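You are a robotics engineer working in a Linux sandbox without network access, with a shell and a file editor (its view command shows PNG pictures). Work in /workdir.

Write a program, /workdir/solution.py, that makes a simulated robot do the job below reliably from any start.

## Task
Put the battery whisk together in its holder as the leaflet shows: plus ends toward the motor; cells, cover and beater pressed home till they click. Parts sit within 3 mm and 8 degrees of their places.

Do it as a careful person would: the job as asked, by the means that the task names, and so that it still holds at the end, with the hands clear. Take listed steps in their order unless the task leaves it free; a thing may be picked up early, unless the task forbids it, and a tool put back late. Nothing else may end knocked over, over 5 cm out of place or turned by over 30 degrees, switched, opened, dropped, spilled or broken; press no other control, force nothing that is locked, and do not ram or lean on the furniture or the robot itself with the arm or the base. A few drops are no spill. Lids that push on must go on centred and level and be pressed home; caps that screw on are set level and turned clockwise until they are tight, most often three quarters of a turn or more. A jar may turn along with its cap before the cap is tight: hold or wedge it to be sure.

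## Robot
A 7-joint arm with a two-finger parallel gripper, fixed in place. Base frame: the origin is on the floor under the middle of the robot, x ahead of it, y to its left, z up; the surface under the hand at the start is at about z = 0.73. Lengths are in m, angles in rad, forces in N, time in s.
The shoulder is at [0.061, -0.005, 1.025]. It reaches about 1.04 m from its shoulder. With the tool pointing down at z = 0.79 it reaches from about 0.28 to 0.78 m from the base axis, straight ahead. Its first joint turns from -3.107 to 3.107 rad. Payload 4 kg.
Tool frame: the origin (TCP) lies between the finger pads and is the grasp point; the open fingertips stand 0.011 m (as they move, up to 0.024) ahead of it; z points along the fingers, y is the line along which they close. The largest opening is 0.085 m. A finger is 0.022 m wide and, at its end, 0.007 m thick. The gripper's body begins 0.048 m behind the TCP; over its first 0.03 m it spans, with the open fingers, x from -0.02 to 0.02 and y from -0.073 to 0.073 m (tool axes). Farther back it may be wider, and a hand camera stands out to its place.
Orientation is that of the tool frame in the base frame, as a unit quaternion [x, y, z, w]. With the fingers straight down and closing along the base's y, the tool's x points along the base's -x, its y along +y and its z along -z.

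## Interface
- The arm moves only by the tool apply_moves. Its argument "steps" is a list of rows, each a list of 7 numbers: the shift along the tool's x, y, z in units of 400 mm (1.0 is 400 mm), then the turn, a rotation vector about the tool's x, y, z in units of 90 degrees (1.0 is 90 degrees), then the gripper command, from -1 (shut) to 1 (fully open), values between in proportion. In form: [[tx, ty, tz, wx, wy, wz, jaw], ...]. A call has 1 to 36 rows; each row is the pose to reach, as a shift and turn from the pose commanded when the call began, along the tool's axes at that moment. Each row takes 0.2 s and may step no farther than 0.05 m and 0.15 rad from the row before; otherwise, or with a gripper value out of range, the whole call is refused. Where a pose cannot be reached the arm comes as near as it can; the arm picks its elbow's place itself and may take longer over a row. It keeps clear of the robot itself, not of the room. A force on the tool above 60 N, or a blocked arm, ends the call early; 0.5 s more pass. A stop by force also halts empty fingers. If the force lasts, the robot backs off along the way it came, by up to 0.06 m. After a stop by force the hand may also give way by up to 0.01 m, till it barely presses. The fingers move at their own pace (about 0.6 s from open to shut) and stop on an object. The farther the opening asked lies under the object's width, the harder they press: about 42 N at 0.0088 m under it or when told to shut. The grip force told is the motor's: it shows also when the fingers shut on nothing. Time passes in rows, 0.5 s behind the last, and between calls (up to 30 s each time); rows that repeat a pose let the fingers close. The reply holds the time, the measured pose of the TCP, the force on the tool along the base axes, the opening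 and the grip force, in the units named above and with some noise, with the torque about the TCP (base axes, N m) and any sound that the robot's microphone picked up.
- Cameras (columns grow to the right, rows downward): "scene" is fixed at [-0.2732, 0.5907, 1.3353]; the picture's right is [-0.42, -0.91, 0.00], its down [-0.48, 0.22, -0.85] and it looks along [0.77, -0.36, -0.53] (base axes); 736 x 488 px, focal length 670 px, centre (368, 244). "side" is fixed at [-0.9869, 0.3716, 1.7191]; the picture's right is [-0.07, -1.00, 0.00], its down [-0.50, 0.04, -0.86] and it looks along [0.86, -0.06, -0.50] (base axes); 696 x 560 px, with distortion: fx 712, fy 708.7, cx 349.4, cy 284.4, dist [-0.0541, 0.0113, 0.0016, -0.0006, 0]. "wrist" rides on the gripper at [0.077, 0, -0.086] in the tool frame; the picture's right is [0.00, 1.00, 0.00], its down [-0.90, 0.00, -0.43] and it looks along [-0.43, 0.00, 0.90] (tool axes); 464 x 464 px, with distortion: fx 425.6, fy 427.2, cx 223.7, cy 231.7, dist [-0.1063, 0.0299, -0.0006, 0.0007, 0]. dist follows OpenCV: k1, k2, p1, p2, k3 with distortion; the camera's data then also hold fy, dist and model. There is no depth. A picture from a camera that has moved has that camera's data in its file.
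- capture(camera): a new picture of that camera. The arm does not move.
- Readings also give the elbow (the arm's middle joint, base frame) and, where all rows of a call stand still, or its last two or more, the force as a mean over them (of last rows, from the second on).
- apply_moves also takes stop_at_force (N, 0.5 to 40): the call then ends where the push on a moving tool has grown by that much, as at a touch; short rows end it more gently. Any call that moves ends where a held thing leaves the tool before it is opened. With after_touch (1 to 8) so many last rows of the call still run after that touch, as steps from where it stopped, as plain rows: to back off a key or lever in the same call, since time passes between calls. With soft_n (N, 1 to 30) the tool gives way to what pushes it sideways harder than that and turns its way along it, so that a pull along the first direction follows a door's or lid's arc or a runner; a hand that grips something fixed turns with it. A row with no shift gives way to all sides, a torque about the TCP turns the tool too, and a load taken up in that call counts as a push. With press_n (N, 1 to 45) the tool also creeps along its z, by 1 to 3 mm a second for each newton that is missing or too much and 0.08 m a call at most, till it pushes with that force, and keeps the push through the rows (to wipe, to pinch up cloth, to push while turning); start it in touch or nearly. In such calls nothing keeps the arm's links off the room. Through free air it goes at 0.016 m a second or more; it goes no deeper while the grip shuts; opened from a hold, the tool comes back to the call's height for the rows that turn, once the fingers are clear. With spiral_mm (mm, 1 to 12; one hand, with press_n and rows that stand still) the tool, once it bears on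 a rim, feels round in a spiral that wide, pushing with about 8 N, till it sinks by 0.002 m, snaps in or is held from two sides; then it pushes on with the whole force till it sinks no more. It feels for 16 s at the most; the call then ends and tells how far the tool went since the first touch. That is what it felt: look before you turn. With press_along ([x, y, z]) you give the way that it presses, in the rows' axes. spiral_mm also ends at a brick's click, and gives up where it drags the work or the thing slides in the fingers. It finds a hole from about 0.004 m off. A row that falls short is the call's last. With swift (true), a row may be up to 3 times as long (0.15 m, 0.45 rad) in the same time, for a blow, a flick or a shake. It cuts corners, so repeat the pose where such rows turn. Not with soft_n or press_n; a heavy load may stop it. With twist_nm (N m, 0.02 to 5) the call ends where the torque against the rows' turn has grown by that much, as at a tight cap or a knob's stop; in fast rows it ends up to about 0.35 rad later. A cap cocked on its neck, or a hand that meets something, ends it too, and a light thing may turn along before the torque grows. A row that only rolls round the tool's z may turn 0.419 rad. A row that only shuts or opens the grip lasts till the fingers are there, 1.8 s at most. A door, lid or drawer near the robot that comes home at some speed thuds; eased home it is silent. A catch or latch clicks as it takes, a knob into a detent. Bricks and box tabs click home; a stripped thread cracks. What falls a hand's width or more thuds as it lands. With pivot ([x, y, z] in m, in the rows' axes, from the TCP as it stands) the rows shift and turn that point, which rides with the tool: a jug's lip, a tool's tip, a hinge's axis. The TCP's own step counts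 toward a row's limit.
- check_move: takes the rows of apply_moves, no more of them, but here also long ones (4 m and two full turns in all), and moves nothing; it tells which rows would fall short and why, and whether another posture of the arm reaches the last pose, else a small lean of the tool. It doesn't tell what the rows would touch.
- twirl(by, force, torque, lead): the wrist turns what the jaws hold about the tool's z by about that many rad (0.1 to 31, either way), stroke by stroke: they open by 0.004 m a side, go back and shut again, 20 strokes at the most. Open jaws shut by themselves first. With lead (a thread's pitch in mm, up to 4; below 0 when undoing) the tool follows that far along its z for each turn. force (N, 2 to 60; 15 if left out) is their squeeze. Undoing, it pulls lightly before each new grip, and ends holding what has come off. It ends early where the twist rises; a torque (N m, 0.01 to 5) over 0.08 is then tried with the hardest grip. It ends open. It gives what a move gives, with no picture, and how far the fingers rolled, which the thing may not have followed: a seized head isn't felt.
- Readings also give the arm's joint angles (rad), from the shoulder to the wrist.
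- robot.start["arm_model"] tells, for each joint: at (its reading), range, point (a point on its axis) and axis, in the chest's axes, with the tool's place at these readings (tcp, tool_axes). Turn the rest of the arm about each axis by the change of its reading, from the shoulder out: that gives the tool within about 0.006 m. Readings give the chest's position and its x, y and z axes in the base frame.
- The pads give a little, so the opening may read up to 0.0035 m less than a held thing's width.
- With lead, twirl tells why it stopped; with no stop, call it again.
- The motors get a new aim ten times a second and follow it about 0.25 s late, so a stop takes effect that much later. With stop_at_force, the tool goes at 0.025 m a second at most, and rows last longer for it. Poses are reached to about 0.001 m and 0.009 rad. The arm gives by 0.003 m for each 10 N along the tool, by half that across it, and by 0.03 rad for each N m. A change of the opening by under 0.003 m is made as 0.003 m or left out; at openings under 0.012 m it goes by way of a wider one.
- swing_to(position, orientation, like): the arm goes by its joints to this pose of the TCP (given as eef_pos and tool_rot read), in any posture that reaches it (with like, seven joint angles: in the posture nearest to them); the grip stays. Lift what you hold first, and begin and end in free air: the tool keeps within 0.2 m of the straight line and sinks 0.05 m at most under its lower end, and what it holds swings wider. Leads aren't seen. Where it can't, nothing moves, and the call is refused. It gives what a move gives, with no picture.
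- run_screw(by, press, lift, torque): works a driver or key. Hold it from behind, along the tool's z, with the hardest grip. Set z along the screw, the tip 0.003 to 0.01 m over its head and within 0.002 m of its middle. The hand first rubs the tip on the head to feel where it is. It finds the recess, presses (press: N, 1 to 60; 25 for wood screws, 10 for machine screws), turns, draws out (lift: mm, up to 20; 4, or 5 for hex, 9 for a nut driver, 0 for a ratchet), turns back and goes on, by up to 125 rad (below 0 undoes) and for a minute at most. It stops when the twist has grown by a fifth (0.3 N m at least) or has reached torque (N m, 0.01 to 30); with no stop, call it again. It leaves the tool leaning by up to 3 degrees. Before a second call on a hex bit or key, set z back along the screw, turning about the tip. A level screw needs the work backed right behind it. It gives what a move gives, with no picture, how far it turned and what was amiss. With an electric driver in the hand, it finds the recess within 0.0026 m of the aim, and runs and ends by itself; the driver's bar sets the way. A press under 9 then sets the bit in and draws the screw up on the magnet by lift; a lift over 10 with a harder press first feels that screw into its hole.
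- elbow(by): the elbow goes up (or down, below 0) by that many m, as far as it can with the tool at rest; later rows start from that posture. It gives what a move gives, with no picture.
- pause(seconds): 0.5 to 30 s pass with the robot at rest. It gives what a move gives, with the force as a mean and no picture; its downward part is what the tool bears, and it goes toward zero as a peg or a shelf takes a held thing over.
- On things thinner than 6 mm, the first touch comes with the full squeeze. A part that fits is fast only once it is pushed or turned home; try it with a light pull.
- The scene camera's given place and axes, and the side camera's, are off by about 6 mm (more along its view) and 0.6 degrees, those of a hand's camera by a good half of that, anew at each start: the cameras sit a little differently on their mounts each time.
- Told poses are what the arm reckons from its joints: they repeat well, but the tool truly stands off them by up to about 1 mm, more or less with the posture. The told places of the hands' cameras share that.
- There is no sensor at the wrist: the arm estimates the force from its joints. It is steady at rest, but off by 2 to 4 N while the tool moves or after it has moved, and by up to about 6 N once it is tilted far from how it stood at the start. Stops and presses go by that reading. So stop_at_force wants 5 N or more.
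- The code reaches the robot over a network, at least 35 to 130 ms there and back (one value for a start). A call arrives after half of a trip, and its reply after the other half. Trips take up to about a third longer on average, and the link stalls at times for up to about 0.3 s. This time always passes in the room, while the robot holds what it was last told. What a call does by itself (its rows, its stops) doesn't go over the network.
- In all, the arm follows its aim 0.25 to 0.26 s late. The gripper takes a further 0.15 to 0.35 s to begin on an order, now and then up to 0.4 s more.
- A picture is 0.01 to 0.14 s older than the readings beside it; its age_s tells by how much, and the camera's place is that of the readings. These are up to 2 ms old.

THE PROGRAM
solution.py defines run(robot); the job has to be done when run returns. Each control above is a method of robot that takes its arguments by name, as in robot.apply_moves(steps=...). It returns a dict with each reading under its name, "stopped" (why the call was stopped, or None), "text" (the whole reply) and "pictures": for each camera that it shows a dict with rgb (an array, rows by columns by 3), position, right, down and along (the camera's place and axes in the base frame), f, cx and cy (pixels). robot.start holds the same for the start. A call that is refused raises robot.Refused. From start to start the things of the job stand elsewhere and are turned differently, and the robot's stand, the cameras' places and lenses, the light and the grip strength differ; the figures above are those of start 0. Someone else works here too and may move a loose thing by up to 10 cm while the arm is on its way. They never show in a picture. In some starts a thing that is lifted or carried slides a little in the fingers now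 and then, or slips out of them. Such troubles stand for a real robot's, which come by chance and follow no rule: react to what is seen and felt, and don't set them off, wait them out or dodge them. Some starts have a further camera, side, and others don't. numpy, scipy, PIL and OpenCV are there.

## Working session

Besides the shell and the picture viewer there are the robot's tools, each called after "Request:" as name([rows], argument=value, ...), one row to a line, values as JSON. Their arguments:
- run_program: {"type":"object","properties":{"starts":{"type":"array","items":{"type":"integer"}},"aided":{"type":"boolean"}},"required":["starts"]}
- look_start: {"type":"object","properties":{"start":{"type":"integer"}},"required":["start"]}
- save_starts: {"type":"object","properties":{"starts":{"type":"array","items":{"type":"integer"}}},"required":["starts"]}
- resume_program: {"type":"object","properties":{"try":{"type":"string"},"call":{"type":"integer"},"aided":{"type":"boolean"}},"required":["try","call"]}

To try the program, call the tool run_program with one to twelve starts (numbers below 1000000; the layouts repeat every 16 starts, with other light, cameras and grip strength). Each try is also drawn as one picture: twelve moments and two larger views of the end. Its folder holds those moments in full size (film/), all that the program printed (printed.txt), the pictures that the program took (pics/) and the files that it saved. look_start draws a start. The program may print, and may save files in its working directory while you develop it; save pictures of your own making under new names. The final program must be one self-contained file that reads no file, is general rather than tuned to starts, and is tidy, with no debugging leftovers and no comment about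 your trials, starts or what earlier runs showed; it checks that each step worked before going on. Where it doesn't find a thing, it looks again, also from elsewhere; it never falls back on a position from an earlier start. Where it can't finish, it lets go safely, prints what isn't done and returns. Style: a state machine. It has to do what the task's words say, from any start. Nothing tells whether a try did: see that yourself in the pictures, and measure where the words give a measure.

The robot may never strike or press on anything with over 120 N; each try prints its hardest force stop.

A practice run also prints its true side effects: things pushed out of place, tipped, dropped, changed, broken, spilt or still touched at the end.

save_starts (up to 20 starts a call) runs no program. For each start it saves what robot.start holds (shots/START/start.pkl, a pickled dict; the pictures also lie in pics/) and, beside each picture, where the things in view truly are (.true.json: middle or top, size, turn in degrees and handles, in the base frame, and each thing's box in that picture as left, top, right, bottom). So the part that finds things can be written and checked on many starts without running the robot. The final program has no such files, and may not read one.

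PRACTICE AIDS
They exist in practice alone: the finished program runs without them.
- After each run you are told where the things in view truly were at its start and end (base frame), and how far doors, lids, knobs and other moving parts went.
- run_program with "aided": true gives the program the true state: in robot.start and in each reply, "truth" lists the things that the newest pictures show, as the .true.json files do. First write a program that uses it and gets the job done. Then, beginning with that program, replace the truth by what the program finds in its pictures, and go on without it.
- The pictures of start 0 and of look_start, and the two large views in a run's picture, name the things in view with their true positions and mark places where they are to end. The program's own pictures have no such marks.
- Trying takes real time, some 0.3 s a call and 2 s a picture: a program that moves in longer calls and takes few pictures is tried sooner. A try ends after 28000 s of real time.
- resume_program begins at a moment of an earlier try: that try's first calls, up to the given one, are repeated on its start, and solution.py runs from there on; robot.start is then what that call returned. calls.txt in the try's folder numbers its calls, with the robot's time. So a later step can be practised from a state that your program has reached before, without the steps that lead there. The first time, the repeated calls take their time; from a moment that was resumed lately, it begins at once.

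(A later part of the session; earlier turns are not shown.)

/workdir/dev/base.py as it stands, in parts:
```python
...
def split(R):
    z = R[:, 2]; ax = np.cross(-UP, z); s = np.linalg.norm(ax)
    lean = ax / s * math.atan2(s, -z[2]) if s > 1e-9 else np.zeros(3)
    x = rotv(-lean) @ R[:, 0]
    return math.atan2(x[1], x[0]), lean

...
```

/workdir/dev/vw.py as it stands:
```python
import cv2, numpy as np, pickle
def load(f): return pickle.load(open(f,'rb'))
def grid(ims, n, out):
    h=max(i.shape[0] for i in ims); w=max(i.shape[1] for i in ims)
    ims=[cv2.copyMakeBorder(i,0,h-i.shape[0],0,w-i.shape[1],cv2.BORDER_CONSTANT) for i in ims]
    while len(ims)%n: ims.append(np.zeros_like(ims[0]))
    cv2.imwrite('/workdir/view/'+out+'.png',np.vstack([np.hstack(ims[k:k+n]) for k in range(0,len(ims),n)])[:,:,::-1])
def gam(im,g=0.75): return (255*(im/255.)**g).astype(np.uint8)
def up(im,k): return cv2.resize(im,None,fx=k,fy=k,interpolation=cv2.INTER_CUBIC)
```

Request:
run_program(starts=[16,17,18,19,20,21,22,23], aided=true)

```text
start 16: the program ran to its end; ended at 92 s after 55 calls; force stops 0; side effects: none; picture: runs/009_start16/film.png
truly, at the start (base frame, m): spring contact middle [0.456, 0.53, 0.738], turned -67.0 degrees; switch block middle [0.431, 0.32, 0.736], turned 158.0 degrees; motor middle [0.578, 0.219, 0.738], turned 147.0 degrees; cell middle [0.379, 0.182, 0.737], turned -160.0 degrees; cell middle [0.422, 0.151, 0.737], turned 45.0 degrees; whisk cover middle [0.389, 0.525, 0.738], turned 133.0 degrees; beater middle [0.619, 0.334, 0.752], turned -141.0 degrees; cell board middle [0.357, 0.319, 0.737], turned -47.0 degrees; whisk shell middle [0.439, 0.374, 0.759], turned -45.0 degrees; lolly stick middle [0.064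, 0.629, 0.789], turned -45.0 degrees; lolly stick middle [0.021, 0.587, 0.789], turned -45.0 degrees; lolly stick middle [0.106, 0.672, 0.789], turned -45.0 degrees; slotted block middle [0.032, 0.661, 0.759], turned -45.0 degrees; leaflet middle [0.596, 0.582, 0.863], turned -43.0 degrees
truly, at the end (base frame, m): spring contact middle [0.456, 0.53, 0.738], turned -67.0 degrees; switch block middle [0.431, 0.32, 0.736], turned 158.0 degrees; motor middle [0.578, 0.219, 0.738], turned 147.0 degrees; cell middle [0.379, 0.182, 0.737], turned -160.0 degrees; cell middle [0.422, 0.151, 0.737], turned 45.0 degrees; whisk cover middle [0.389, 0.525, 0.738], turned 133.0 degrees; beater middle [0.619, 0.334, 0.752], turned -141.0 degrees; notched rest middle [0.604, 0.346, 0.741], turned -38.0 degrees; whisk shell middle [0.439, 0.374, 0.759], turned -45.0 degrees; leaflet middle [0.596, 0.582, 0.863], turned -43.0 degrees; cell board middle [0.357, 0.319, 0.737], turned -47.0 degrees; mill hopper middle [0.799, 0.078, 0.751], turned 135.0 degrees; hopper cover middle [0.707, -0.014, 0.741], turned 135.0 degrees
0.0 -0.49 [1.593, 0.375, 0.452, 1.721, -0.012, 0.724, -0.405]
0.18 -0.83 [1.784, 0.024, 0.195, 2.149, 0.408, 0.74, -1.077]
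short t: 10.3
eef_pos: [0.1524, 0.2517, 0.9808]
tool_rot: [0.871, 0.362, 0.313, -0.107]
ft_force: [0.4, 1.5, -1.0]
moment: [-0.12, -0.03, -0.02]
finger_gap: 0.0852
finger_force: 0.1
joint angles: [1.34, -0.262, -0.457, 2.532, 0.819, 0.668, -1.628]
elbow: [0.04, -0.1101, 1.4299]
out of reach, approached as
False
9.0 -3.14 [1.068, -0.307, -0.627, 2.531, 0.716, 0.581, -1.473]
short t: 14.6
eef_pos: [0.1563, 0.2486, 0.9809]
tool_rot: [0.872, 0.361, 0.313, -0.107]
ft_force: [-0.1, 0.6, 0.1]
moment: [-0.21, -0.03, -0.06]
finger_gap: 0.0852
finger_force: 0.1
joint angles: [0.864, -0.368, -0.712, 2.531, 0.564, 0.506, -1.255]
elbow: [-0.0362, -0.1232, 1.4161]
out of reach, approache
False
0.0 1.02 [0.915, -0.354, -0.688, 2.532, 0.606, 0.524, -1.309]
0.0 0.67 [-0.223, 0.548, -0.517, 1.491, 0.058, 0.841, 0.569]
0.0 0.13 [0.284, 0.307, -0.459, 1.833, 0.173, 0.656, -0.03]
0.0 -1.68 [0.792, 0.709, -0.012, 1.459, 0.01, 0.977, -1.677]
0.0 -0.55 [0.607, 0.735, -0.311, 1.564, 0.271, 0.883, -0.752]
0.0 0.54 [0.431, 0.764, -0.578, 1.497, 0.464, 1.019, 0.183]
0.0 1.7 [0.295, 0.923, -0.827, 1.454, 0.719, 1.091, 1.18]
0.0 1.07 [0.67, 1.112, -0.691, 0.876, 0.628, 1.325, 0.78]
0.0 -1.07 [0.841, 1.037, -0.279, 0.89, 0.25, 1.244, -1.183]
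0.0 -1.08 [0.56, 0.675, -0.272, 1.682, 0.236, 0.812, -1.264]
0.0 1.08 [0.188, 0.831, -0.829, 1.667, 0.721, 0.977, 0.489]
0.0 1.07 [-0.01, 0.918, -0.74, 1.384, 0.651, 1.087, 0.614]
0.0 -1.07 [0.29, 0.803, -0.236, 1.391, 0.206, 0.972, -1.216]
0.06 -1.09 [0.337, 0.478, -0.286, 2.093, 0.236, 0.602, -1.309]
0.06 1.09 [-0.126, 0.628, -0.853, 2.079, 0.712, 0.754, 0.389]
0.0 1.08 [-0.223, 0.667, -0.84, 1.998, 0.702, 0.794, 0.421]
0.0 -1.08 [0.241, 0.515, -0.251, 2.012, 0.206, 0.641, -1.274]
0.0 -1.05 [0.843, 0.913, -0.386, 1.028, 0.316, 1.253, -1.218]
0.0 1.05 [0.691, 1.012, -0.822, 1.018, 0.691, 1.358, 0.681]
0.0 1.0 [0.328, 1.038, -0.749, 0.852, 0.632, 1.431, 0.717]
0.0 -1.09 [0.45, 0.965, -0.36, 0.857, 0.298, 1.361, -1.23]

start 17: the program ran to its end; ended at 86 s after 51 calls; force stops 0; side effects: none; picture: runs/009_start17/film.png
truly, at the start (base frame, m): spring contact middle [0.501, 0.28, 0.738], turned 76.0 degrees; switch block middle [0.672, 0.292, 0.742], turned 148.0 degrees; motor middle [0.594, 0.178, 0.738], turned 176.0 degrees; cell middle [0.457, 0.565, 0.737], turned 66.0 degrees; cell middle [0.687, 0.113, 0.737], turned -5.0 degrees; whisk cover middle [0.476, 0.48, 0.738], turned 131.0 degrees; beater middle [0.703, 0.435, 0.752], turned -134.0 degrees; lolly stick middle [0.163, 0.658, 0.789], turned -45.0 degrees; lolly stick middle [0.205, 0.7, 0.789], turned -45.0 degrees; cell board middle [0.502, 0.361, 0.737], turned -45.0 degrees; lolly stick middle [0.247, 0.742, 0.789], turned -45.0 degrees; lolly stick middle [0.099, 0.721, 0.789], turned -45.0 degrees; slotted block middle [0.173, 0.732, 0.759], turned -45.0 degrees; whisk shell middle [0.581, 0.445, 0.759], turned -45.0 degrees; lolly stick middle [0.141,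 0.764, 0.789], turned -45.0 degrees
truly, at the end (base frame, m): spring contact middle [0.501, 0.28, 0.738], turned 76.0 degrees; switch block middle [0.672, 0.292, 0.742], turned 148.0 degrees; motor middle [0.594, 0.178, 0.738], turned 176.0 degrees; cell middle [0.457, 0.565, 0.737], turned 66.0 degrees; cell middle [0.687, 0.113, 0.737], turned -5.0 degrees; whisk cover middle [0.476, 0.48, 0.738], turned 131.0 degrees; beater middle [0.703, 0.435, 0.752], turned -134.0 degrees; whisk shell middle [0.581, 0.445, 0.759], turned -45.0 degrees; notched rest middle [0.687, 0.445, 0.741], turned -31.0 degrees; leaflet middle [0.823, 0.528, 0.863], turned -49.0 degrees; cell board middle [0.502, 0.361, 0.737], turned -45.0 degrees; mill hopper middle [0.94, 0.148, 0.751], turned 135.0 degrees
0.0 -0.28 [1.337, 0.661, 0.531, 1.267, -0.316, 0.916, -0.033]
0.0 -0.42 [1.726, 0.267, 0.67, 1.904, -0.079, 0.661, -0.265]
0.0 0.29 [1.023, 0.229, 0.656, 1.944, -0.442, 0.7, 0.675]
0.0 0.81 [0.361, 0.543, 0.621, 1.504, -0.719, 1.054, 1.267]
0.0 0.59 [0.403, 0.904, 0.609, 0.808, -0.752, 1.276, 0.857]
0.0 0.19 [0.96, 0.665, 0.681, 1.314, -0.635, 0.977, 0.604]
0.48 -1.68 [0.949, 1.173, 0.901, 0.642, -0.806, 1.538, -1.403]
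0.0 -0.54 [0.972, 1.117, 0.763, 0.843, -0.686, 1.375, -0.23]
0.23 0.53 [0.876, 1.082, 0.588, 0.742, -0.517, 1.417, 0.749]
0.39 1.69 [0.78, 1.134, 0.393, 0.665, -0.363, 1.386, 1.833]
0.0 1.07 [0.885, 0.759, 0.585, 1.585, -0.489, 0.942, 1.487]
0.0 -1.07 [1.18, 0.939, 1.087, 1.595, -0.892, 1.168, -0.36]
0.04 -1.07 [0.771, 1.183, 1.028, 0.815, -0.922, 1.478, -0.691]
0.04 1.07 [0.658, 1.117, 0.733, 0.806, -0.653, 1.389, 1.351]
0.0 1.07 [0.703, 0.887, 0.775, 1.419, -0.653, 1.101, 1.559]
0.0 -1.07 [0.909, 1.059, 1.19, 1.428, -0.993, 1.318, -0.375]
0.32 -1.07 [1.26, 1.234, 1.082, 0.717, -0.983, 1.531, -0.726]
0.32 1.07 [1.169, 1.176, 0.838, 0.717, -0.763, 1.454, 1.358]
0.0 1.07 [0.531, 1.084, 0.949, 1.072, -0.827, 1.337, 1.52]
0.0 -1.07 [0.646, 1.199, 1.255, 1.073, -1.094, 1.489, -0.517]
0.0 -1.05 [1.267, 1.127, 1.218, 0.976, -1.011, 1.552, -0.562]
0.0 1.05 [1.19, 1.023, 0.899, 0.974, -0.74, 1.421, 1.433]
0.0 1.01 [0.935, 1.079, 0.935, 0.855, -0.888, 1.241, 1.393]
0.0 -1.09 [0.986, 1.147, 1.173, 0.859, -1.105, 1.333, -0.649]

start 18: the program ran to its end; ended at 94 s after 55 calls; force stops 0; side effects: none; picture: runs/009_start18/film.png
truly, at the start (base frame, m): spring contact middle [0.181, 0.391, 0.738], turned 140.0 degrees; switch block middle [0.465, 0.15, 0.742], turned 172.0 degrees; motor middle [0.585, 0.129, 0.738], turned 129.0 degrees; cell middle [0.502, 0.439, 0.737], turned -165.0 degrees; cell middle [0.561, 0.234, 0.737], turned -128.0 degrees; whisk cover middle [0.343, 0.546, 0.738], turned -166.0 degrees; beater middle [0.616, 0.304, 0.752], turned -146.0 degrees; cell board middle [0.361, 0.29, 0.737], turned -45.0 degrees; whisk shell middle [0.439, 0.374, 0.759], turned -45.0 degrees; notched rest middle [0.602, 0.318, 0.741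], turned -43.0 degrees; leaflet middle [0.66, 0.527, 0.863], turned -43.0 degrees
truly, at the end (base frame, m): spring contact middle [0.181, 0.391, 0.738], turned 140.0 degrees; switch block middle [0.465, 0.15, 0.742], turned 172.0 degrees; motor middle [0.585, 0.129, 0.738], turned 129.0 degrees; cell middle [0.502, 0.439, 0.737], turned -165.0 degrees; cell middle [0.561, 0.234, 0.737], turned -128.0 degrees; whisk cover middle [0.343, 0.546, 0.738], turned -166.0 degrees; beater middle [0.616, 0.304, 0.752], turned -146.0 degrees; notched rest middle [0.602, 0.318, 0.741], turned -43.0 degrees; leaflet middle [0.66, 0.527, 0.863], turned -43.0 degrees; whisk shell middle [0.439, 0.374, 0.759], turned -45.0 degrees; cell board middle [0.361, 0.29, 0.737], turned -45.0 degrees; mill hopper middle [0.799, 0.078, 0.751], turned 135.0 degrees; hopper cover middle [0.707, -0.014, 0.741], turned 135.0 degrees
0.0 -0.49 [1.429, 0.361, 0.222, 1.716, 0.134, 0.73, -0.534]
0.17 -0.83 [1.749, 0.024, 0.155, 2.147, 0.41, 0.744, -1.08]
short t: 9.6
eef_pos: [0.1523, 0.2516, 0.9807]
tool_rot: [0.872, 0.362, 0.312, -0.107]
ft_force: [-1.5, 1.1, -1.2]
moment: [-0.1, -0.44, -0.39]
finger_gap: 0.0852
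finger_force: 0.0
joint angles: [1.342, -0.262, -0.452, 2.529, 0.812, 0.67, -1.621]
elbow: [0.0409, -0.11, 1.4311]
out of reach, approached as 
False
9.0 3.14 [1.08, -0.304, -0.62, 2.525, 0.712, 0.59, -1.471]
short t: 14.0
eef_pos: [0.1558, 0.2487, 0.9811]
tool_rot: [0.872, 0.362, 0.311, -0.106]
ft_force: [-0.9, 0.2, 0.6]
moment: [-0.13, -0.25, -0.14]
finger_gap: 0.0852
finger_force: 0.0
joint angles: [0.859, -0.372, -0.71, 2.529, 0.548, 0.506, -1.234]
elbow: [-0.0369, -0.1229, 1.4151]
out of reach, approached
False
0.0 1.01 [0.904, -0.358, -0.684, 2.531, 0.588, 0.518, -1.281]
0.0 0.67 [-0.215, 0.539, -0.506, 1.499, 0.054, 0.834, 0.565]
0.0 0.13 [0.288, 0.3, -0.452, 1.838, 0.166, 0.651, -0.026]
0.0 -1.68 [0.792, 0.705, -0.01, 1.459, 0.005, 0.976, -1.676]
0.0 -0.55 [0.616, 0.735, -0.304, 1.559, 0.264, 0.892, -0.75]
0.0 0.54 [0.433, 0.761, -0.574, 1.494, 0.456, 1.018, 0.188]
0.0 1.7 [0.297, 0.915, -0.826, 1.464, 0.721, 1.075, 1.173]
0.0 1.08 [0.695, 0.675, -0.799, 1.944, 0.675, 0.808, 0.449]
0.0 -1.08 [1.131, 0.534, -0.234, 1.958, 0.188, 0.665, -1.251]
0.0 -1.08 [0.396, 0.546, 0.021, 1.885, -0.021, 0.71, -1.047]
0.0 1.08 [-0.065, 0.627, -0.564, 1.869, 0.466, 0.778, 0.658]
0.0 1.07 [-0.089, 0.813, -0.531, 1.478, 0.461, 0.974, 0.728]
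0.0 -1.07 [0.283, 0.737, 0.035, 1.499, -0.033, 0.901, -1.031]
0.0 -1.07 [0.759, 0.918, -0.089, 1.119, 0.073, 1.107, -1.108]
0.0 1.07 [0.508, 0.988, -0.572, 1.107, 0.515, 1.175, 0.773]
0.0 1.07 [0.129, 0.833, -0.51, 1.426, 0.447, 0.995, 0.749]
0.0 -1.07 [0.475, 0.763, 0.028, 1.447, -0.024, 0.927, -1.044]
0.0 -1.05 [1.04, 0.866, -0.112, 1.063, 0.091, 1.213, -1.093]
0.0 1.05 [0.848, 0.937, -0.585, 1.047, 0.487, 1.278, 0.775]
0.0 1.0 [0.347, 0.929, -0.489, 0.974, 0.396, 1.316, 0.794]
0.0 -1.09 [0.539, 0.876, -0.012, 0.986, 0.01, 1.274, -1.093]

start 19: the program ran to its end; ended at 82 s after 51 calls; force stops 0; side effects: none; picture: runs/009_start19/film.png
truly, at the start (base frame, m): spring contact middle [0.604, 0.449, 0.738], turned 61.0 degrees; switch block middle [0.586, 0.495, 0.742], turned -13.0 degrees; motor middle [0.59, 0.123, 0.738], turned 116.0 degrees; cell middle [0.677, 0.283, 0.737], turned 8.0 degrees; cell middle [0.409, 0.286, 0.737], turned -30.0 degrees; whisk cover middle [0.491, 0.545, 0.738], turned 30.0 degrees; beater middle [0.692, 0.393, 0.752], turned -136.0 degrees; lolly stick middle [0.163, 0.587, 0.789], turned -45.0 degrees; cell board middle [0.502, 0.29, 0.737], turned -45.0 degrees; lolly stick middle [0.205, 0.629, 0.789], turned -45.0 degrees; whisk shell middle [0.581, 0.374, 0.759], turned -45.0 degrees; lolly stick middle [0.247, 0.672, 0.789], turned -45.0 degrees; slotted block middle [0.173, 0.661, 0.759], turned -45.0 degrees; lolly stick middle [0.099, 0.651, 0.789], turned -45.0 degrees; lolly stick middle [0.141, 0.693, 0.789], turned -45.0 degrees; lolly stick middle [0.184, 0.735, 0.789], turned -45.0 degrees
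truly, at the end (base frame, m): spring contact middle [0.604, 0.449, 0.738], turned 61.0 degrees; switch block middle [0.586, 0.495, 0.742], turned -13.0 degrees; motor middle [0.59, 0.123, 0.738], turned 116.0 degrees; cell middle [0.677, 0.283, 0.737], turned 8.0 degrees; cell middle [0.409, 0.286, 0.737], turned -30.0 degrees; whisk cover middle [0.491, 0.545, 0.738], turned 30.0 degrees; beater middle [0.692, 0.393, 0.752], turned -136.0 degrees; whisk shell middle [0.581, 0.374, 0.759], turned -45.0 degrees; notched rest middle [0.676, 0.404, 0.741], turned -33.0 degrees; leaflet middle [0.81, 0.507, 0.863], turned -44.0 degrees; cell board middle [0.502, 0.29, 0.737], turned -45.0 degrees
0.0 -0.21 [1.297, 0.518, 0.497, 1.508, -0.272, 0.799, 0.037]
0.0 -0.34 [1.635, 0.099, 0.585, 2.079, 0.084, 0.613, -0.335]
0.0 0.48 [0.716, 0.154, 0.489, 2.014, -0.419, 0.702, 0.826]
0.0 0.95 [0.152, 0.543, 0.518, 1.473, -0.679, 1.087, 1.36]
0.0 0.7 [0.274, 0.862, 0.513, 0.867, -0.695, 1.257, 0.96]
0.0 0.3 [0.815, 0.56, 0.564, 1.456, -0.567, 0.904, 0.702]
0.0 -1.68 [0.972, 1.073, 0.923, 0.951, -0.787, 1.417, -1.285]
0.0 -0.54 [0.935, 1.004, 0.695, 1.096, -0.606, 1.236, -0.18]
0.0 0.53 [0.822, 0.949, 0.504, 1.021, -0.422, 1.26, 0.78]
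0.0 1.69 [0.684, 0.99, 0.241, 0.97, -0.213, 1.201, 1.819]
0.61 1.07 [0.745, 1.176, 0.333, 0.552, -0.307, 1.445, 1.176]
0.61 -1.07 [0.86, 1.194, 0.642, 0.581, -0.597, 1.471, -0.869]
0.26 -1.07 [0.96, 1.131, 0.632, 0.73, -0.592, 1.316, -0.834]
0.26 1.07 [0.819, 1.1, 0.295, 0.717, -0.286, 1.267, 1.192]
0.0 1.07 [0.435, 0.771, 0.41, 1.484, -0.346, 0.96, 1.356]
0.0 -1.07 [0.742, 0.899, 0.908, 1.501, -0.759, 1.117, -0.483]
0.06 -1.07 [0.709, 1.145, 0.833, 0.808, -0.754, 1.412, -0.745]
0.06 1.07 [0.572, 1.091, 0.506, 0.799, -0.459, 1.335, 1.278]
0.0 1.08 [0.967, 0.618, 0.464, 1.831, -0.374, 0.784, 1.438]
0.0 -1.08 [1.346, 0.78, 1.005, 1.85, -0.799, 0.977, -0.33]
0.0 -1.05 [1.199, 1.086, 0.934, 0.84, -0.824, 1.414, -0.691]
0.0 1.05 [1.1, 1.012, 0.578, 0.84, -0.508, 1.309, 1.286]
0.09 1.01 [0.806, 1.031, 0.66, 0.792, -0.604, 1.281, 1.272]
0.09 -1.09 [0.887, 1.089, 0.958, 0.806, -0.874, 1.36, -0.728]

start 20: the program ran to its end; ended at 84 s after 61 calls; force stops 0; side effects: none; picture: runs/009_start20/film.png
truly, at the start (base frame, m): spring contact middle [0.045, 0.714, 0.738], turned 115.0 degrees; switch block middle [-0.048, 0.575, 0.742], turned 39.0 degrees; motor middle [0.285, 0.518, 0.738], turned -131.0 degrees; cell middle [0.235, 0.573, 0.737], turned 94.0 degrees; cell middle [0.047, 0.464, 0.743], turned -97.0 degrees; whisk cover middle [0.053, 0.651, 0.738], turned 160.0 degrees; beater middle [0.269, 0.673, 0.752], turned -113.0 degrees; cell board middle [0.028, 0.428, 0.737], turned -5.0 degrees; lolly stick middle [-0.35, 0.43, 0.789], turned 0.0 degrees; lolly stick middle [-0.35, 0.49, 0.789], turned 0.0 degrees; whisk shell middle [0.096, 0.575, 0.759], turned 0.0 degrees; lolly stick middle [-0.35, 0.55, 0.789], turned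 0.0 degrees; slotted block middle [-0.395, 0.49, 0.759], turned 0.0 degrees; lolly stick middle [-0.44, 0.43, 0.789], turned 0.0 degrees; lolly stick middle [-0.44, 0.49, 0.789], turned 0.0 degrees
truly, at the end (base frame, m): spring contact middle [0.045, 0.714, 0.738], turned 115.0 degrees; switch block middle [-0.048, 0.575, 0.742], turned 39.0 degrees; motor middle [0.285, 0.518, 0.738], turned -131.0 degrees; cell middle [0.235, 0.573, 0.737], turned 94.0 degrees; cell middle [0.047, 0.464, 0.743], turned -97.0 degrees; whisk cover middle [0.053, 0.651, 0.738], turned 160.0 degrees; beater middle [0.269, 0.673, 0.752], turned -113.0 degrees; notched rest middle [0.25, 0.676, 0.741], turned -10.0 degrees; leaflet middle [0.14, 0.839, 0.863], turned 0.0 degrees; whisk shell middle [0.096, 0.575, 0.759], turned 0.0 degrees; cell board middle [0.028, 0.428, 0.737], turned -5.0 degrees; mill hopper middle [0.56, 0.62, 0.751], turned 180.0 degrees; hopper cover middle [0.56, 0.49, 0.741], turned 180.0 degrees
, -0.134]
ft_force: [-0.5, 0.4, -1.2]
moment: [0.14, -0.1, 0.01]
finger_gap: 0.0852
finger_force: 0.1
joint angles: [1.042, 0.649, -1.705, 2.075, 1.084, 1.232, -1.588]
elbow: [0.197, 0.2092, 1.364]
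out of reach, approached as f
False
0.45 0.34 [1.042, 0.649, -1.705, 2.075, 1.084, 1.232, -1.588]
short t: 13.2
eef_pos: [-0.1017, 0.3515, 0.9811]
tool_rot: [0.693, 0.696, 0.134, -0.134]
ft_force: [-0.4, 0.7, -1.3]
moment: [0.11, -0.08, 0.0]
finger_gap: 0.0852
finger_force: 0.1
joint angles: [1.042, 0.649, -1.705, 2.075, 1.084, 1.232, -1.588]
elbow: [0.197, 0.2092, 1.364]
out of reach, approached as f
False
0.0 0.96 [1.042, 0.649, -1.705, 2.075, 1.084, 1.232, -1.588]
short t: 15.9
eef_pos: [-0.1006, 0.3519, 0.9812]
tool_rot: [0.694, 0.695, 0.133, -0.133]
ft_force: [-0.8, 0.2, -1.0]
moment: [0.14, -0.18, 0.06]
finger_gap: 0.0852
finger_force: 0.0
joint angles: [1.035, 0.651, -1.707, 2.077, 1.084, 1.232, -1.585]
elbow: [0.1979, 0.208, 1.3643]
out of reach, approached as
False
0.0 0.67 [1.037, 0.649, -1.707, 2.077, 1.084, 1.232, -1.585]
short t: 18.6
eef_pos: [-0.1007, 0.3519, 0.9813]
tool_rot: [0.693, 0.696, 0.134, -0.134]
ft_force: [-0.9, 0.1, -1.1]
moment: [0.12, -0.2, 0.03]
finger_gap: 0.0852
finger_force: 0.0
joint angles: [1.035, 0.649, -1.707, 2.077, 1.084, 1.232, -1.585]
elbow: [0.1979, 0.208, 1.3643]
out of reach, approached as 
False
0.0 0.19 [1.035, 0.649, -1.707, 2.077, 1.084, 1.232, -1.585]
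0.0 -1.68 [1.059, 1.065, -1.1, 1.25, 0.925, 1.344, -2.251]
0.0 -0.54 [0.986, 1.169, -1.265, 1.367, 1.108, 1.377, -1.253]
0.0 0.54 [0.953, 1.216, -1.419, 1.304, 1.189, 1.524, -0.183]
0.0 1.7 [0.944, 1.337, -1.515, 1.269, 1.332, 1.585, 0.967]
0.14 1.07 [1.257, 1.363, -1.421, 0.761, 1.351, 1.536, 0.635]
0.14 -1.07 [1.304, 1.325, -1.311, 0.766, 1.255, 1.491, -1.491]
0.0 -1.07 [1.26, 1.237, -1.365, 1.276, 1.196, 1.478, -1.768]
0.0 1.07 [1.206, 1.353, -1.56, 1.271, 1.36, 1.623, 0.33]
0.0 1.07 [0.569, 1.354, -1.571, 1.367, 1.36, 1.611, 0.274]
0.0 -1.07 [0.632, 1.232, -1.377, 1.365, 1.203, 1.459, -1.82]
0.0 -1.07 [0.805, 1.262, -1.363, 1.211, 1.21, 1.492, -1.738]
0.0 1.07 [0.75, 1.363, -1.548, 1.208, 1.367, 1.621, 0.368]
0.0 1.08 [0.86, 1.302, -1.611, 1.745, 1.3, 1.564, 0.045]
0.0 -1.08 [0.932, 1.084, -1.347, 1.744, 1.112, 1.295, -1.993]
0.0 -1.05 [1.246, 1.223, -1.276, 0.824, 1.121, 1.6, -1.487]
0.0 1.05 [1.236, 1.286, -1.454, 0.829, 1.285, 1.677, 0.572]
0.1 1.01 [0.986, 1.271, -1.44, 0.77, 1.307, 1.614, 0.569]
0.1 -1.09 [1.002, 1.223, -1.292, 0.756, 1.169, 1.562, -1.497]

start 21: the program ran to its end; ended at 95 s after 57 calls; force stops 0; side effects: none; picture: runs/009_start21/film.png
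truly, at the start (base frame, m): spring contact middle [0.388, 0.331, 0.738], turned 166.0 degrees; switch block middle [0.349, 0.384, 0.742], turned 34.0 degrees; motor middle [0.502, 0.112, 0.738], turned 141.0 degrees; cell middle [0.493, 0.237, 0.737], turned 134.0 degrees; cell middle [0.566, 0.212, 0.737], turned 76.0 degrees; whisk cover middle [0.406, 0.577, 0.738], turned -51.0 degrees; beater middle [0.623, 0.302, 0.752], turned -150.0 degrees; hopper cover middle [0.707, -0.014, 0.741], turned 135.0 degrees; grounds drawer middle [0.771, -0.092, 0.75], turned -45.0 degrees
truly, at the end (base frame, m): spring contact middle [0.388, 0.331, 0.738], turned 166.0 degrees; switch block middle [0.349, 0.384, 0.742], turned 34.0 degrees; motor middle [0.502, 0.112, 0.738], turned 141.0 degrees; cell middle [0.493, 0.237, 0.737], turned 134.0 degrees; cell middle [0.566, 0.212, 0.737], turned 76.0 degrees; whisk cover middle [0.406, 0.577, 0.738], turned -51.0 degrees; beater middle [0.623, 0.302, 0.752], turned -150.0 degrees; notched rest middle [0.61, 0.316, 0.741], turned -47.0 degrees; leaflet middle [0.657, 0.529, 0.863], turned -45.0 degrees; whisk shell middle [0.439, 0.374, 0.759], turned -45.0 degrees; cell board middle [0.361, 0.29, 0.737], turned -45.0 degrees; mill hopper middle [0.799, 0.078, 0.751], turned 135.0 degrees; hopper cover middle [0.707, -0.014, 0.741], turned 135.0 degrees
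0.0 -0.06 [0.471, 0.667, -0.23, 0.974, 0.143, 1.518, -0.138]
0.0 -0.49 [1.052, 0.382, -0.293, 1.7, 0.431, 0.78, -0.789]
0.15 -0.82 [1.223, 0.042, -0.38, 2.133, 0.438, 0.75, -1.11]
short t: 13.9
eef_pos: [0.1533, 0.2516, 0.9803]
tool_rot: [0.872, 0.36, 0.312, -0.109]
ft_force: [0.2, 0.7, -0.4]
moment: [0.08, -0.04, 0.23]
finger_gap: 0.0852
finger_force: 0.0
joint angles: [1.243, -0.274, -0.517, 2.532, 0.792, 0.635, -1.587]
elbow: [0.0281, -0.1128, 1.429]
out of reach, approached as 
False
9.0 3.14 [1.243, -0.271, -0.515, 2.529, 0.789, 0.637, -1.583]
short t: 17.3
eef_pos: [0.1571, 0.2492, 0.9814]
tool_rot: [0.873, 0.359, 0.312, -0.108]
ft_force: [0.6, -0.5, -1.5]
moment: [0.3, -0.08, 0.33]
finger_gap: 0.0852
finger_force: 0.0
joint angles: [1.005, -0.332, -0.632, 2.532, 0.665, 0.552, -1.388]
elbow: [-0.01, -0.1219, 1.421]
out of reach, approached as 
False
0.0 1.01 [0.885, -0.367, -0.682, 2.534, 0.572, 0.506, -1.255]
0.0 0.67 [-0.22, 0.553, -0.527, 1.484, 0.073, 0.848, 0.555]
0.0 0.13 [0.276, 0.311, -0.471, 1.829, 0.175, 0.658, -0.03]
0.0 -1.68 [0.792, 0.712, -0.017, 1.452, 0.016, 0.984, -1.682]
0.0 -0.55 [0.607, 0.744, -0.319, 1.553, 0.276, 0.895, -0.754]
0.0 0.54 [0.435, 0.771, -0.585, 1.487, 0.468, 1.03, 0.18]
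0.0 1.7 [0.302, 0.925, -0.831, 1.454, 0.73, 1.091, 1.171]
0.0 1.08 [0.304, 0.747, -0.723, 1.749, 0.62, 0.892, 0.55]
0.0 -1.08 [0.728, 0.623, -0.138, 1.763, 0.113, 0.77, -1.166]
0.0 -1.08 [0.829, 0.646, -0.192, 1.705, 0.155, 0.81, -1.199]
0.0 1.08 [0.435, 0.778, -0.754, 1.684, 0.628, 0.946, 0.559]
0.0 1.08 [-0.182, 0.696, -0.618, 1.778, 0.525, 0.845, 0.621]
0.0 -1.08 [0.265, 0.599, -0.023, 1.796, 0.021, 0.75, -1.079]
0.0 -1.08 [0.468, 0.668, -0.098, 1.662, 0.084, 0.822, -1.134]
0.0 1.08 [0.079, 0.775, -0.656, 1.648, 0.571, 0.925, 0.611]
0.0 1.07 [0.038, 0.862, -0.62, 1.433, 0.546, 1.026, 0.681]
0.0 -1.07 [0.375, 0.766, -0.084, 1.452, 0.075, 0.927, -1.115]
0.42 -1.05 [0.97, 1.054, -0.206, 0.679, 0.178, 1.424, -1.11]
0.42 1.05 [0.881, 1.1, -0.559, 0.667, 0.496, 1.466, 0.871]
0.0 1.0 [0.358, 0.949, -0.473, 0.93, 0.393, 1.342, 0.81]
0.0 -1.09 [0.524, 0.901, -0.037, 0.944, 0.03, 1.299, -1.094]

start 22: the program ran to its end; ended at 85 s after 51 calls; force stops 0; side effects: none; picture: runs/009_start22/film.png
truly, at the start (base frame, m): spring contact middle [0.719, 0.155, 0.738], turned 140.0 degrees; switch block middle [0.685, 0.285, 0.742], turned -87.0 degrees; motor middle [0.632, 0.212, 0.738], turned 120.0 degrees; cell middle [0.302, 0.428, 0.737], turned 74.0 degrees; cell middle [0.563, 0.245, 0.737], turned -37.0 degrees; whisk cover middle [0.494, 0.59, 0.738], turned 51.0 degrees; beater middle [0.667, 0.389, 0.752], turned -155.0 degrees; cell board middle [0.403, 0.391, 0.737], turned -65.0 degrees; whisk shell middle [0.545, 0.409, 0.759], turned -45.0 degrees; lolly stick middle [0.127, 0.622, 0.789], turned -45.0 degrees; lolly stick middle [0.17, 0.665, 0.789], turned -45.0 degrees; lolly stick middle [0.212, 0.707, 0.789], turned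 -45.0 degrees
truly, at the end (base frame, m): spring contact middle [0.719, 0.155, 0.738], turned 140.0 degrees; switch block middle [0.685, 0.285, 0.742], turned -87.0 degrees; motor middle [0.632, 0.212, 0.738], turned 120.0 degrees; cell middle [0.302, 0.428, 0.737], turned 74.0 degrees; cell middle [0.563, 0.245, 0.737], turned -37.0 degrees; whisk cover middle [0.494, 0.59, 0.738], turned 51.0 degrees; beater middle [0.667, 0.389, 0.752], turned -155.0 degrees; whisk shell middle [0.545, 0.409, 0.759], turned -45.0 degrees; notched rest middle [0.655, 0.404, 0.741], turned -52.0 degrees; leaflet middle [0.811, 0.449, 0.863], turned -47.0 degrees; cell board middle [0.403, 0.391, 0.737], turned -65.0 degrees; mill hopper middle [0.905, 0.113, 0.751], turned 135.0 degrees
0.0 -0.31 [1.368, 0.539, 0.463, 1.464, -0.202, 0.815, -0.112]
0.0 -0.49 [1.625, 0.14, 0.421, 2.026, 0.171, 0.644, -0.553]
0.0 0.33 [0.71, 0.098, 0.304, 2.068, -0.279, 0.637, 0.571]
0.0 0.89 [0.145, 0.435, 0.368, 1.621, -0.578, 0.96, 1.264]
0.0 0.63 [0.319, 0.757, 0.384, 1.049, -0.569, 1.124, 0.901]
0.0 0.2 [0.853, 0.511, 0.445, 1.508, -0.436, 0.831, 0.531]
0.0 -1.68 [1.025, 1.019, 0.791, 1.0, -0.674, 1.349, -1.311]
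0.0 -0.54 [0.963, 0.956, 0.552, 1.134, -0.485, 1.175, -0.236]
0.0 0.53 [0.831, 0.913, 0.326, 1.052, -0.271, 1.213, 0.702]
0.0 1.69 [0.693, 0.97, 0.072, 0.998, -0.063, 1.176, 1.738]
0.0 1.07 [0.302, 1.066, 0.284, 0.799, -0.26, 1.304, 1.192]
0.0 -1.07 [0.468, 1.107, 0.672, 0.82, -0.609, 1.361, -0.789]
0.23 -1.07 [0.642, 1.129, 0.658, 0.738, -0.595, 1.401, -0.826]
0.23 1.07 [0.492, 1.094, 0.284, 0.723, -0.257, 1.349, 1.18]
0.0 1.07 [0.482, 0.894, 0.321, 1.194, -0.286, 1.096, 1.265]
0.0 -1.07 [0.737, 0.981, 0.791, 1.206, -0.684, 1.213, -0.634]
0.0 -1.08 [1.504, 0.73, 0.672, 1.698, -0.548, 0.911, -0.593]
0.0 1.08 [1.093, 0.656, 0.103, 1.681, -0.082, 0.81, 1.157]
0.0 1.07 [0.571, 0.789, 0.265, 1.415, -0.232, 0.972, 1.257]
0.0 -1.07 [0.89, 0.885, 0.777, 1.435, -0.658, 1.091, -0.574]
0.0 -1.05 [1.168, 1.031, 0.682, 0.857, -0.635, 1.239, -0.754]
0.0 1.05 [1.042, 0.986, 0.309, 0.843, -0.291, 1.173, 1.196]
0.42 1.01 [0.716, 1.047, 0.38, 0.658, -0.34, 1.388, 1.138]
0.42 -1.09 [0.791, 1.079, 0.675, 0.66, -0.606, 1.438, -0.866]

start 23: the program ran to its end; ended at 84 s after 51 calls; force stops 0; side effects: none; picture: runs/009_start23/film.png
truly, at the start (base frame, m): spring contact middle [0.564, 0.168, 0.738], turned 170.0 degrees; switch block middle [0.573, 0.352, 0.742], turned 68.0 degrees; motor middle [0.542, 0.258, 0.738], turned 172.0 degrees; cell middle [0.489, 0.311, 0.737], turned -21.0 degrees; cell middle [0.479, 0.159, 0.737], turned 119.0 degrees; whisk cover middle [0.46, 0.552, 0.738], turned -50.0 degrees; beater middle [0.627, 0.403, 0.752], turned -141.0 degrees; cell board middle [0.361, 0.361, 0.737], turned -45.0 degrees; whisk shell middle [0.439, 0.445, 0.759], turned -45.0 degrees; notched rest middle [0.612, 0.415, 0.741],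 turned -38.0 degrees; leaflet middle [0.63, 0.6, 0.863], turned -45.0 degrees
truly, at the end (base frame, m): spring contact middle [0.564, 0.168, 0.738], turned 170.0 degrees; switch block middle [0.573, 0.352, 0.742], turned 68.0 degrees; motor middle [0.542, 0.258, 0.738], turned 172.0 degrees; cell middle [0.489, 0.311, 0.737], turned -21.0 degrees; cell middle [0.479, 0.159, 0.737], turned 119.0 degrees; whisk cover middle [0.46, 0.552, 0.738], turned -50.0 degrees; beater middle [0.627, 0.403, 0.752], turned -141.0 degrees; notched rest middle [0.612, 0.415, 0.741], turned -38.0 degrees; leaflet middle [0.63, 0.6, 0.863], turned -45.0 degrees; whisk shell middle [0.439, 0.445, 0.759], turned -45.0 degrees; cell board middle [0.361, 0.361, 0.737], turned -45.0 degrees; mill hopper middle [0.799, 0.148, 0.751], turned 135.0 degrees; hopper cover middle [0.707, 0.057, 0.741], turned 135.0 degrees
0.0 -0.53 [1.539, 0.518, 0.368, 1.48, -0.016, 0.829, -0.454]
0.0 -0.82 [1.866, 0.185, 0.328, 1.967, 0.302, 0.742, -0.962]
0.51 -0.01 [1.461, -0.091, 0.651, 2.241, 0.108, 0.593, -0.093]
0.0 0.81 [0.848, 0.311, 1.131, 1.972, -0.761, 0.963, 1.447]
0.0 0.53 [0.819, 0.66, 0.997, 1.484, -0.922, 1.122, 1.141]
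0.0 -0.0 [1.525, 0.555, 1.154, 1.728, -0.789, 0.904, 0.677]
0.0 -1.68 [1.415, 1.103, 1.276, 1.264, -1.033, 1.459, -1.035]
0.0 -0.54 [1.398, 1.025, 1.084, 1.379, -0.913, 1.274, 0.091]
0.0 0.54 [1.279, 0.916, 0.876, 1.309, -0.7, 1.232, 1.023]
0.0 1.7 [1.129, 0.909, 0.616, 1.274, -0.531, 1.119, 2.065]
0.0 1.07 [0.785, 0.869, 0.885, 1.548, -0.731, 1.084, 1.66]
0.0 -1.07 [0.984, 1.065, 1.285, 1.562, -1.047, 1.321, -0.278]
0.0 -1.07 [1.093, 1.155, 1.222, 1.15, -1.049, 1.449, -0.487]
0.0 1.07 [0.953, 1.03, 0.887, 1.14, -0.761, 1.288, 1.524]
0.0 1.07 [0.955, 0.908, 0.922, 1.491, -0.768, 1.127, 1.667]
0.0 -1.07 [1.134, 1.101, 1.306, 1.499, -1.072, 1.365, -0.298]
0.0 -1.07 [1.297, 1.079, 1.306, 1.569, -1.066, 1.337, -0.265]
0.0 1.07 [1.105, 0.876, 0.909, 1.557, -0.752, 1.089, 1.677]
0.0 1.08 [0.949, 0.766, 0.986, 1.859, -0.785, 0.962, 1.817]
0.0 -1.08 [1.168, 1.031, 1.407, 1.866, -1.082, 1.279, -0.091]
0.54 -1.05 [1.225, 1.215, 1.241, 0.656, -1.098, 1.66, -0.705]
0.54 1.05 [1.197, 1.171, 1.058, 0.649, -0.932, 1.602, 1.354]
0.0 1.0 [0.998, 1.112, 1.119, 0.845, -0.972, 1.494, 1.414]
0.0 -1.09 [1.031, 1.18, 1.326, 0.846, -1.157, 1.581, -0.635]
```

```bash
cd /workdir; head -32 runs/009_start20/printed.txt | cut -c1-200; ls -la runs/009_start20 runs/009_start16; head -20 runs/009_start20/calls.txt
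```

```text
0.0 -0.38 [1.574, 0.476, -0.546, 1.609, 0.559, 0.836, -0.777]
short t: 7.9
eef_pos: [-0.1043, 0.3513, 0.9807]
tool_rot: [0.693, 0.695, 0.135, -0.135]
ft_force: [-0.5, 0.8, -1.0]
moment: [0.11, -0.14, 0.07]
finger_gap: 0.0852
finger_force: 0.1
joint angles: [1.052, 0.646, -1.7, 2.077, 1.089, 1.23, -1.599]
elbow: [0.1941, 0.2089, 1.3647]
out of reach, approached as fa
False
0.06 -0.63 [1.051, 0.649, -1.7, 2.072, 1.084, 1.234, -1.592]
short t: 10.6
eef_pos: [-0.1017, 0.3515, 0.9811]
tool_rot: [0.693, 0.696, 0.133, -0.134]
ft_force: [-0.5, 0.4, -1.2]
moment: [0.14, -0.1, 0.01]
finger_gap: 0.0852
finger_force: 0.1
joint angles: [1.042, 0.649, -1.705, 2.075, 1.084, 1.232, -1.588]
elbow: [0.197, 0.2092, 1.364]
out of reach, approached as f
False
0.45 0.34 [1.042, 0.649, -1.705, 2.075, 1.084, 1.232, -1.588]
short t: 13.2
eef_pos: [-0.1017, 0.3515, 0.9811]
tool_rot: [0.693, 0.696, 0.134, -0.134]
ft_force: [-0.4, 0.7, -1.3]
moment: [0.11, -0.08, 0.0]
finger_gap: 0.0852
finger_force: 0.1
runs/009_start16:
total 19548
drwxr-xr-x  4 agent agent     4096 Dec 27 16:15 .
drwxr-xr-x 17 agent agent     4096 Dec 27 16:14 ..
-rw-r--r--  1 agent agent     1089 Jan  1  1970 calls.txt
-rw-r--r--  1 agent agent 18458874 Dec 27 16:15 data.pkl
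drwxr-xr-x  2 agent agent     4096 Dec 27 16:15 film
-rw-r--r--  1 agent agent  1509369 Jan  1  1970 film.png
drwxr-xr-x  2 agent agent     4096 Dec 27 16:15 pics
-rw-r--r--  1 agent agent     2082 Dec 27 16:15 printed.txt
-rw-r--r--  1 agent agent    18584 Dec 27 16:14 solution.py

runs/009_start20:
total 19500
drwxr-xr-x  4 agent agent     4096 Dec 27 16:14 .
drwxr-xr-x 17 agent agent     4096 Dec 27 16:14 ..
-rw-r--r--  1 agent agent     1201 Jan  1  1970 calls.txt
-rw-r--r--  1 agent agent 18461604 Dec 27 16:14 data.pkl
drwxr-xr-x  2 agent agent     4096 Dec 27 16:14 film
-rw-r--r--  1 agent agent  1455217 Jan  1  1970 film.png
drwxr-xr-x  2 agent agent     4096 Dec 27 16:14 pics
-rw-r--r--  1 agent agent     3015 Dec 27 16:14 printed.txt
-rw-r--r--  1 agent agent    18584 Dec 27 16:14 solution.py
1 4.2 s apply_moves
2 4.2 s capture
3 7.9 s apply_moves
4 8.8 s elbow
5 9.6 s apply_moves
6 9.6 s capture
7 10.6 s apply_moves
8 11.4 s elbow
9 12.2 s apply_moves
10 12.3 s capture
11 13.2 s apply_moves
12 14.1 s elbow
13 14.9 s apply_moves
14 14.9 s capture
15 15.9 s apply_moves
16 16.8 s elbow
17 17.5 s apply_moves
18 17.6 s capture
19 18.6 s apply_moves
20 19.4 s elbow
```

View /workdir/runs/009_start20/film.png

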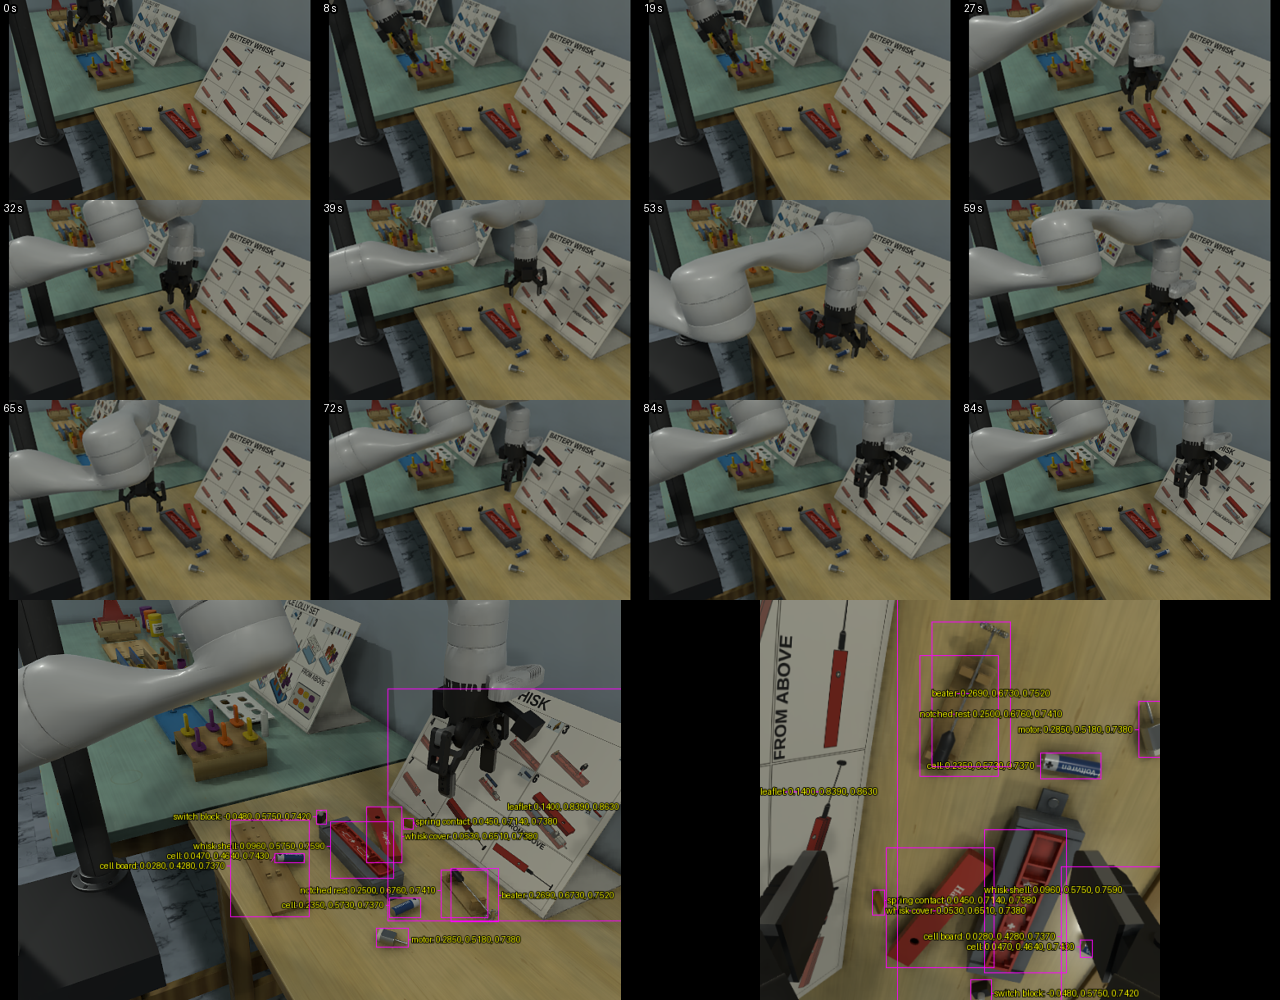

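```bash
cd /workdir && cat > dev/sheet.py <<'EOF'
import sys
from vw import *
ims=[]
for spec in sys.argv[2:]:
    run,idx=spec.split(':'); d=load(f'/workdir/runs/{run}/data.pkl')
    for k in eval(f'[{idx}]'):
        s=d['shots'][k]; im=s['pic']['rgb'].copy(); cv2.putText(im,f"{run[4:]} {k} {s['tag']}",(5,15),0,0.5,(255,255,0)); ims.append(im)
grid(ims,int(sys.argv[1]),'o')
EOF
./py dev/sheet.py 4 009_start17:0,1,2,3,4,5 009_start22:0,1,2,3,4,5
```

```text
(no output)
```

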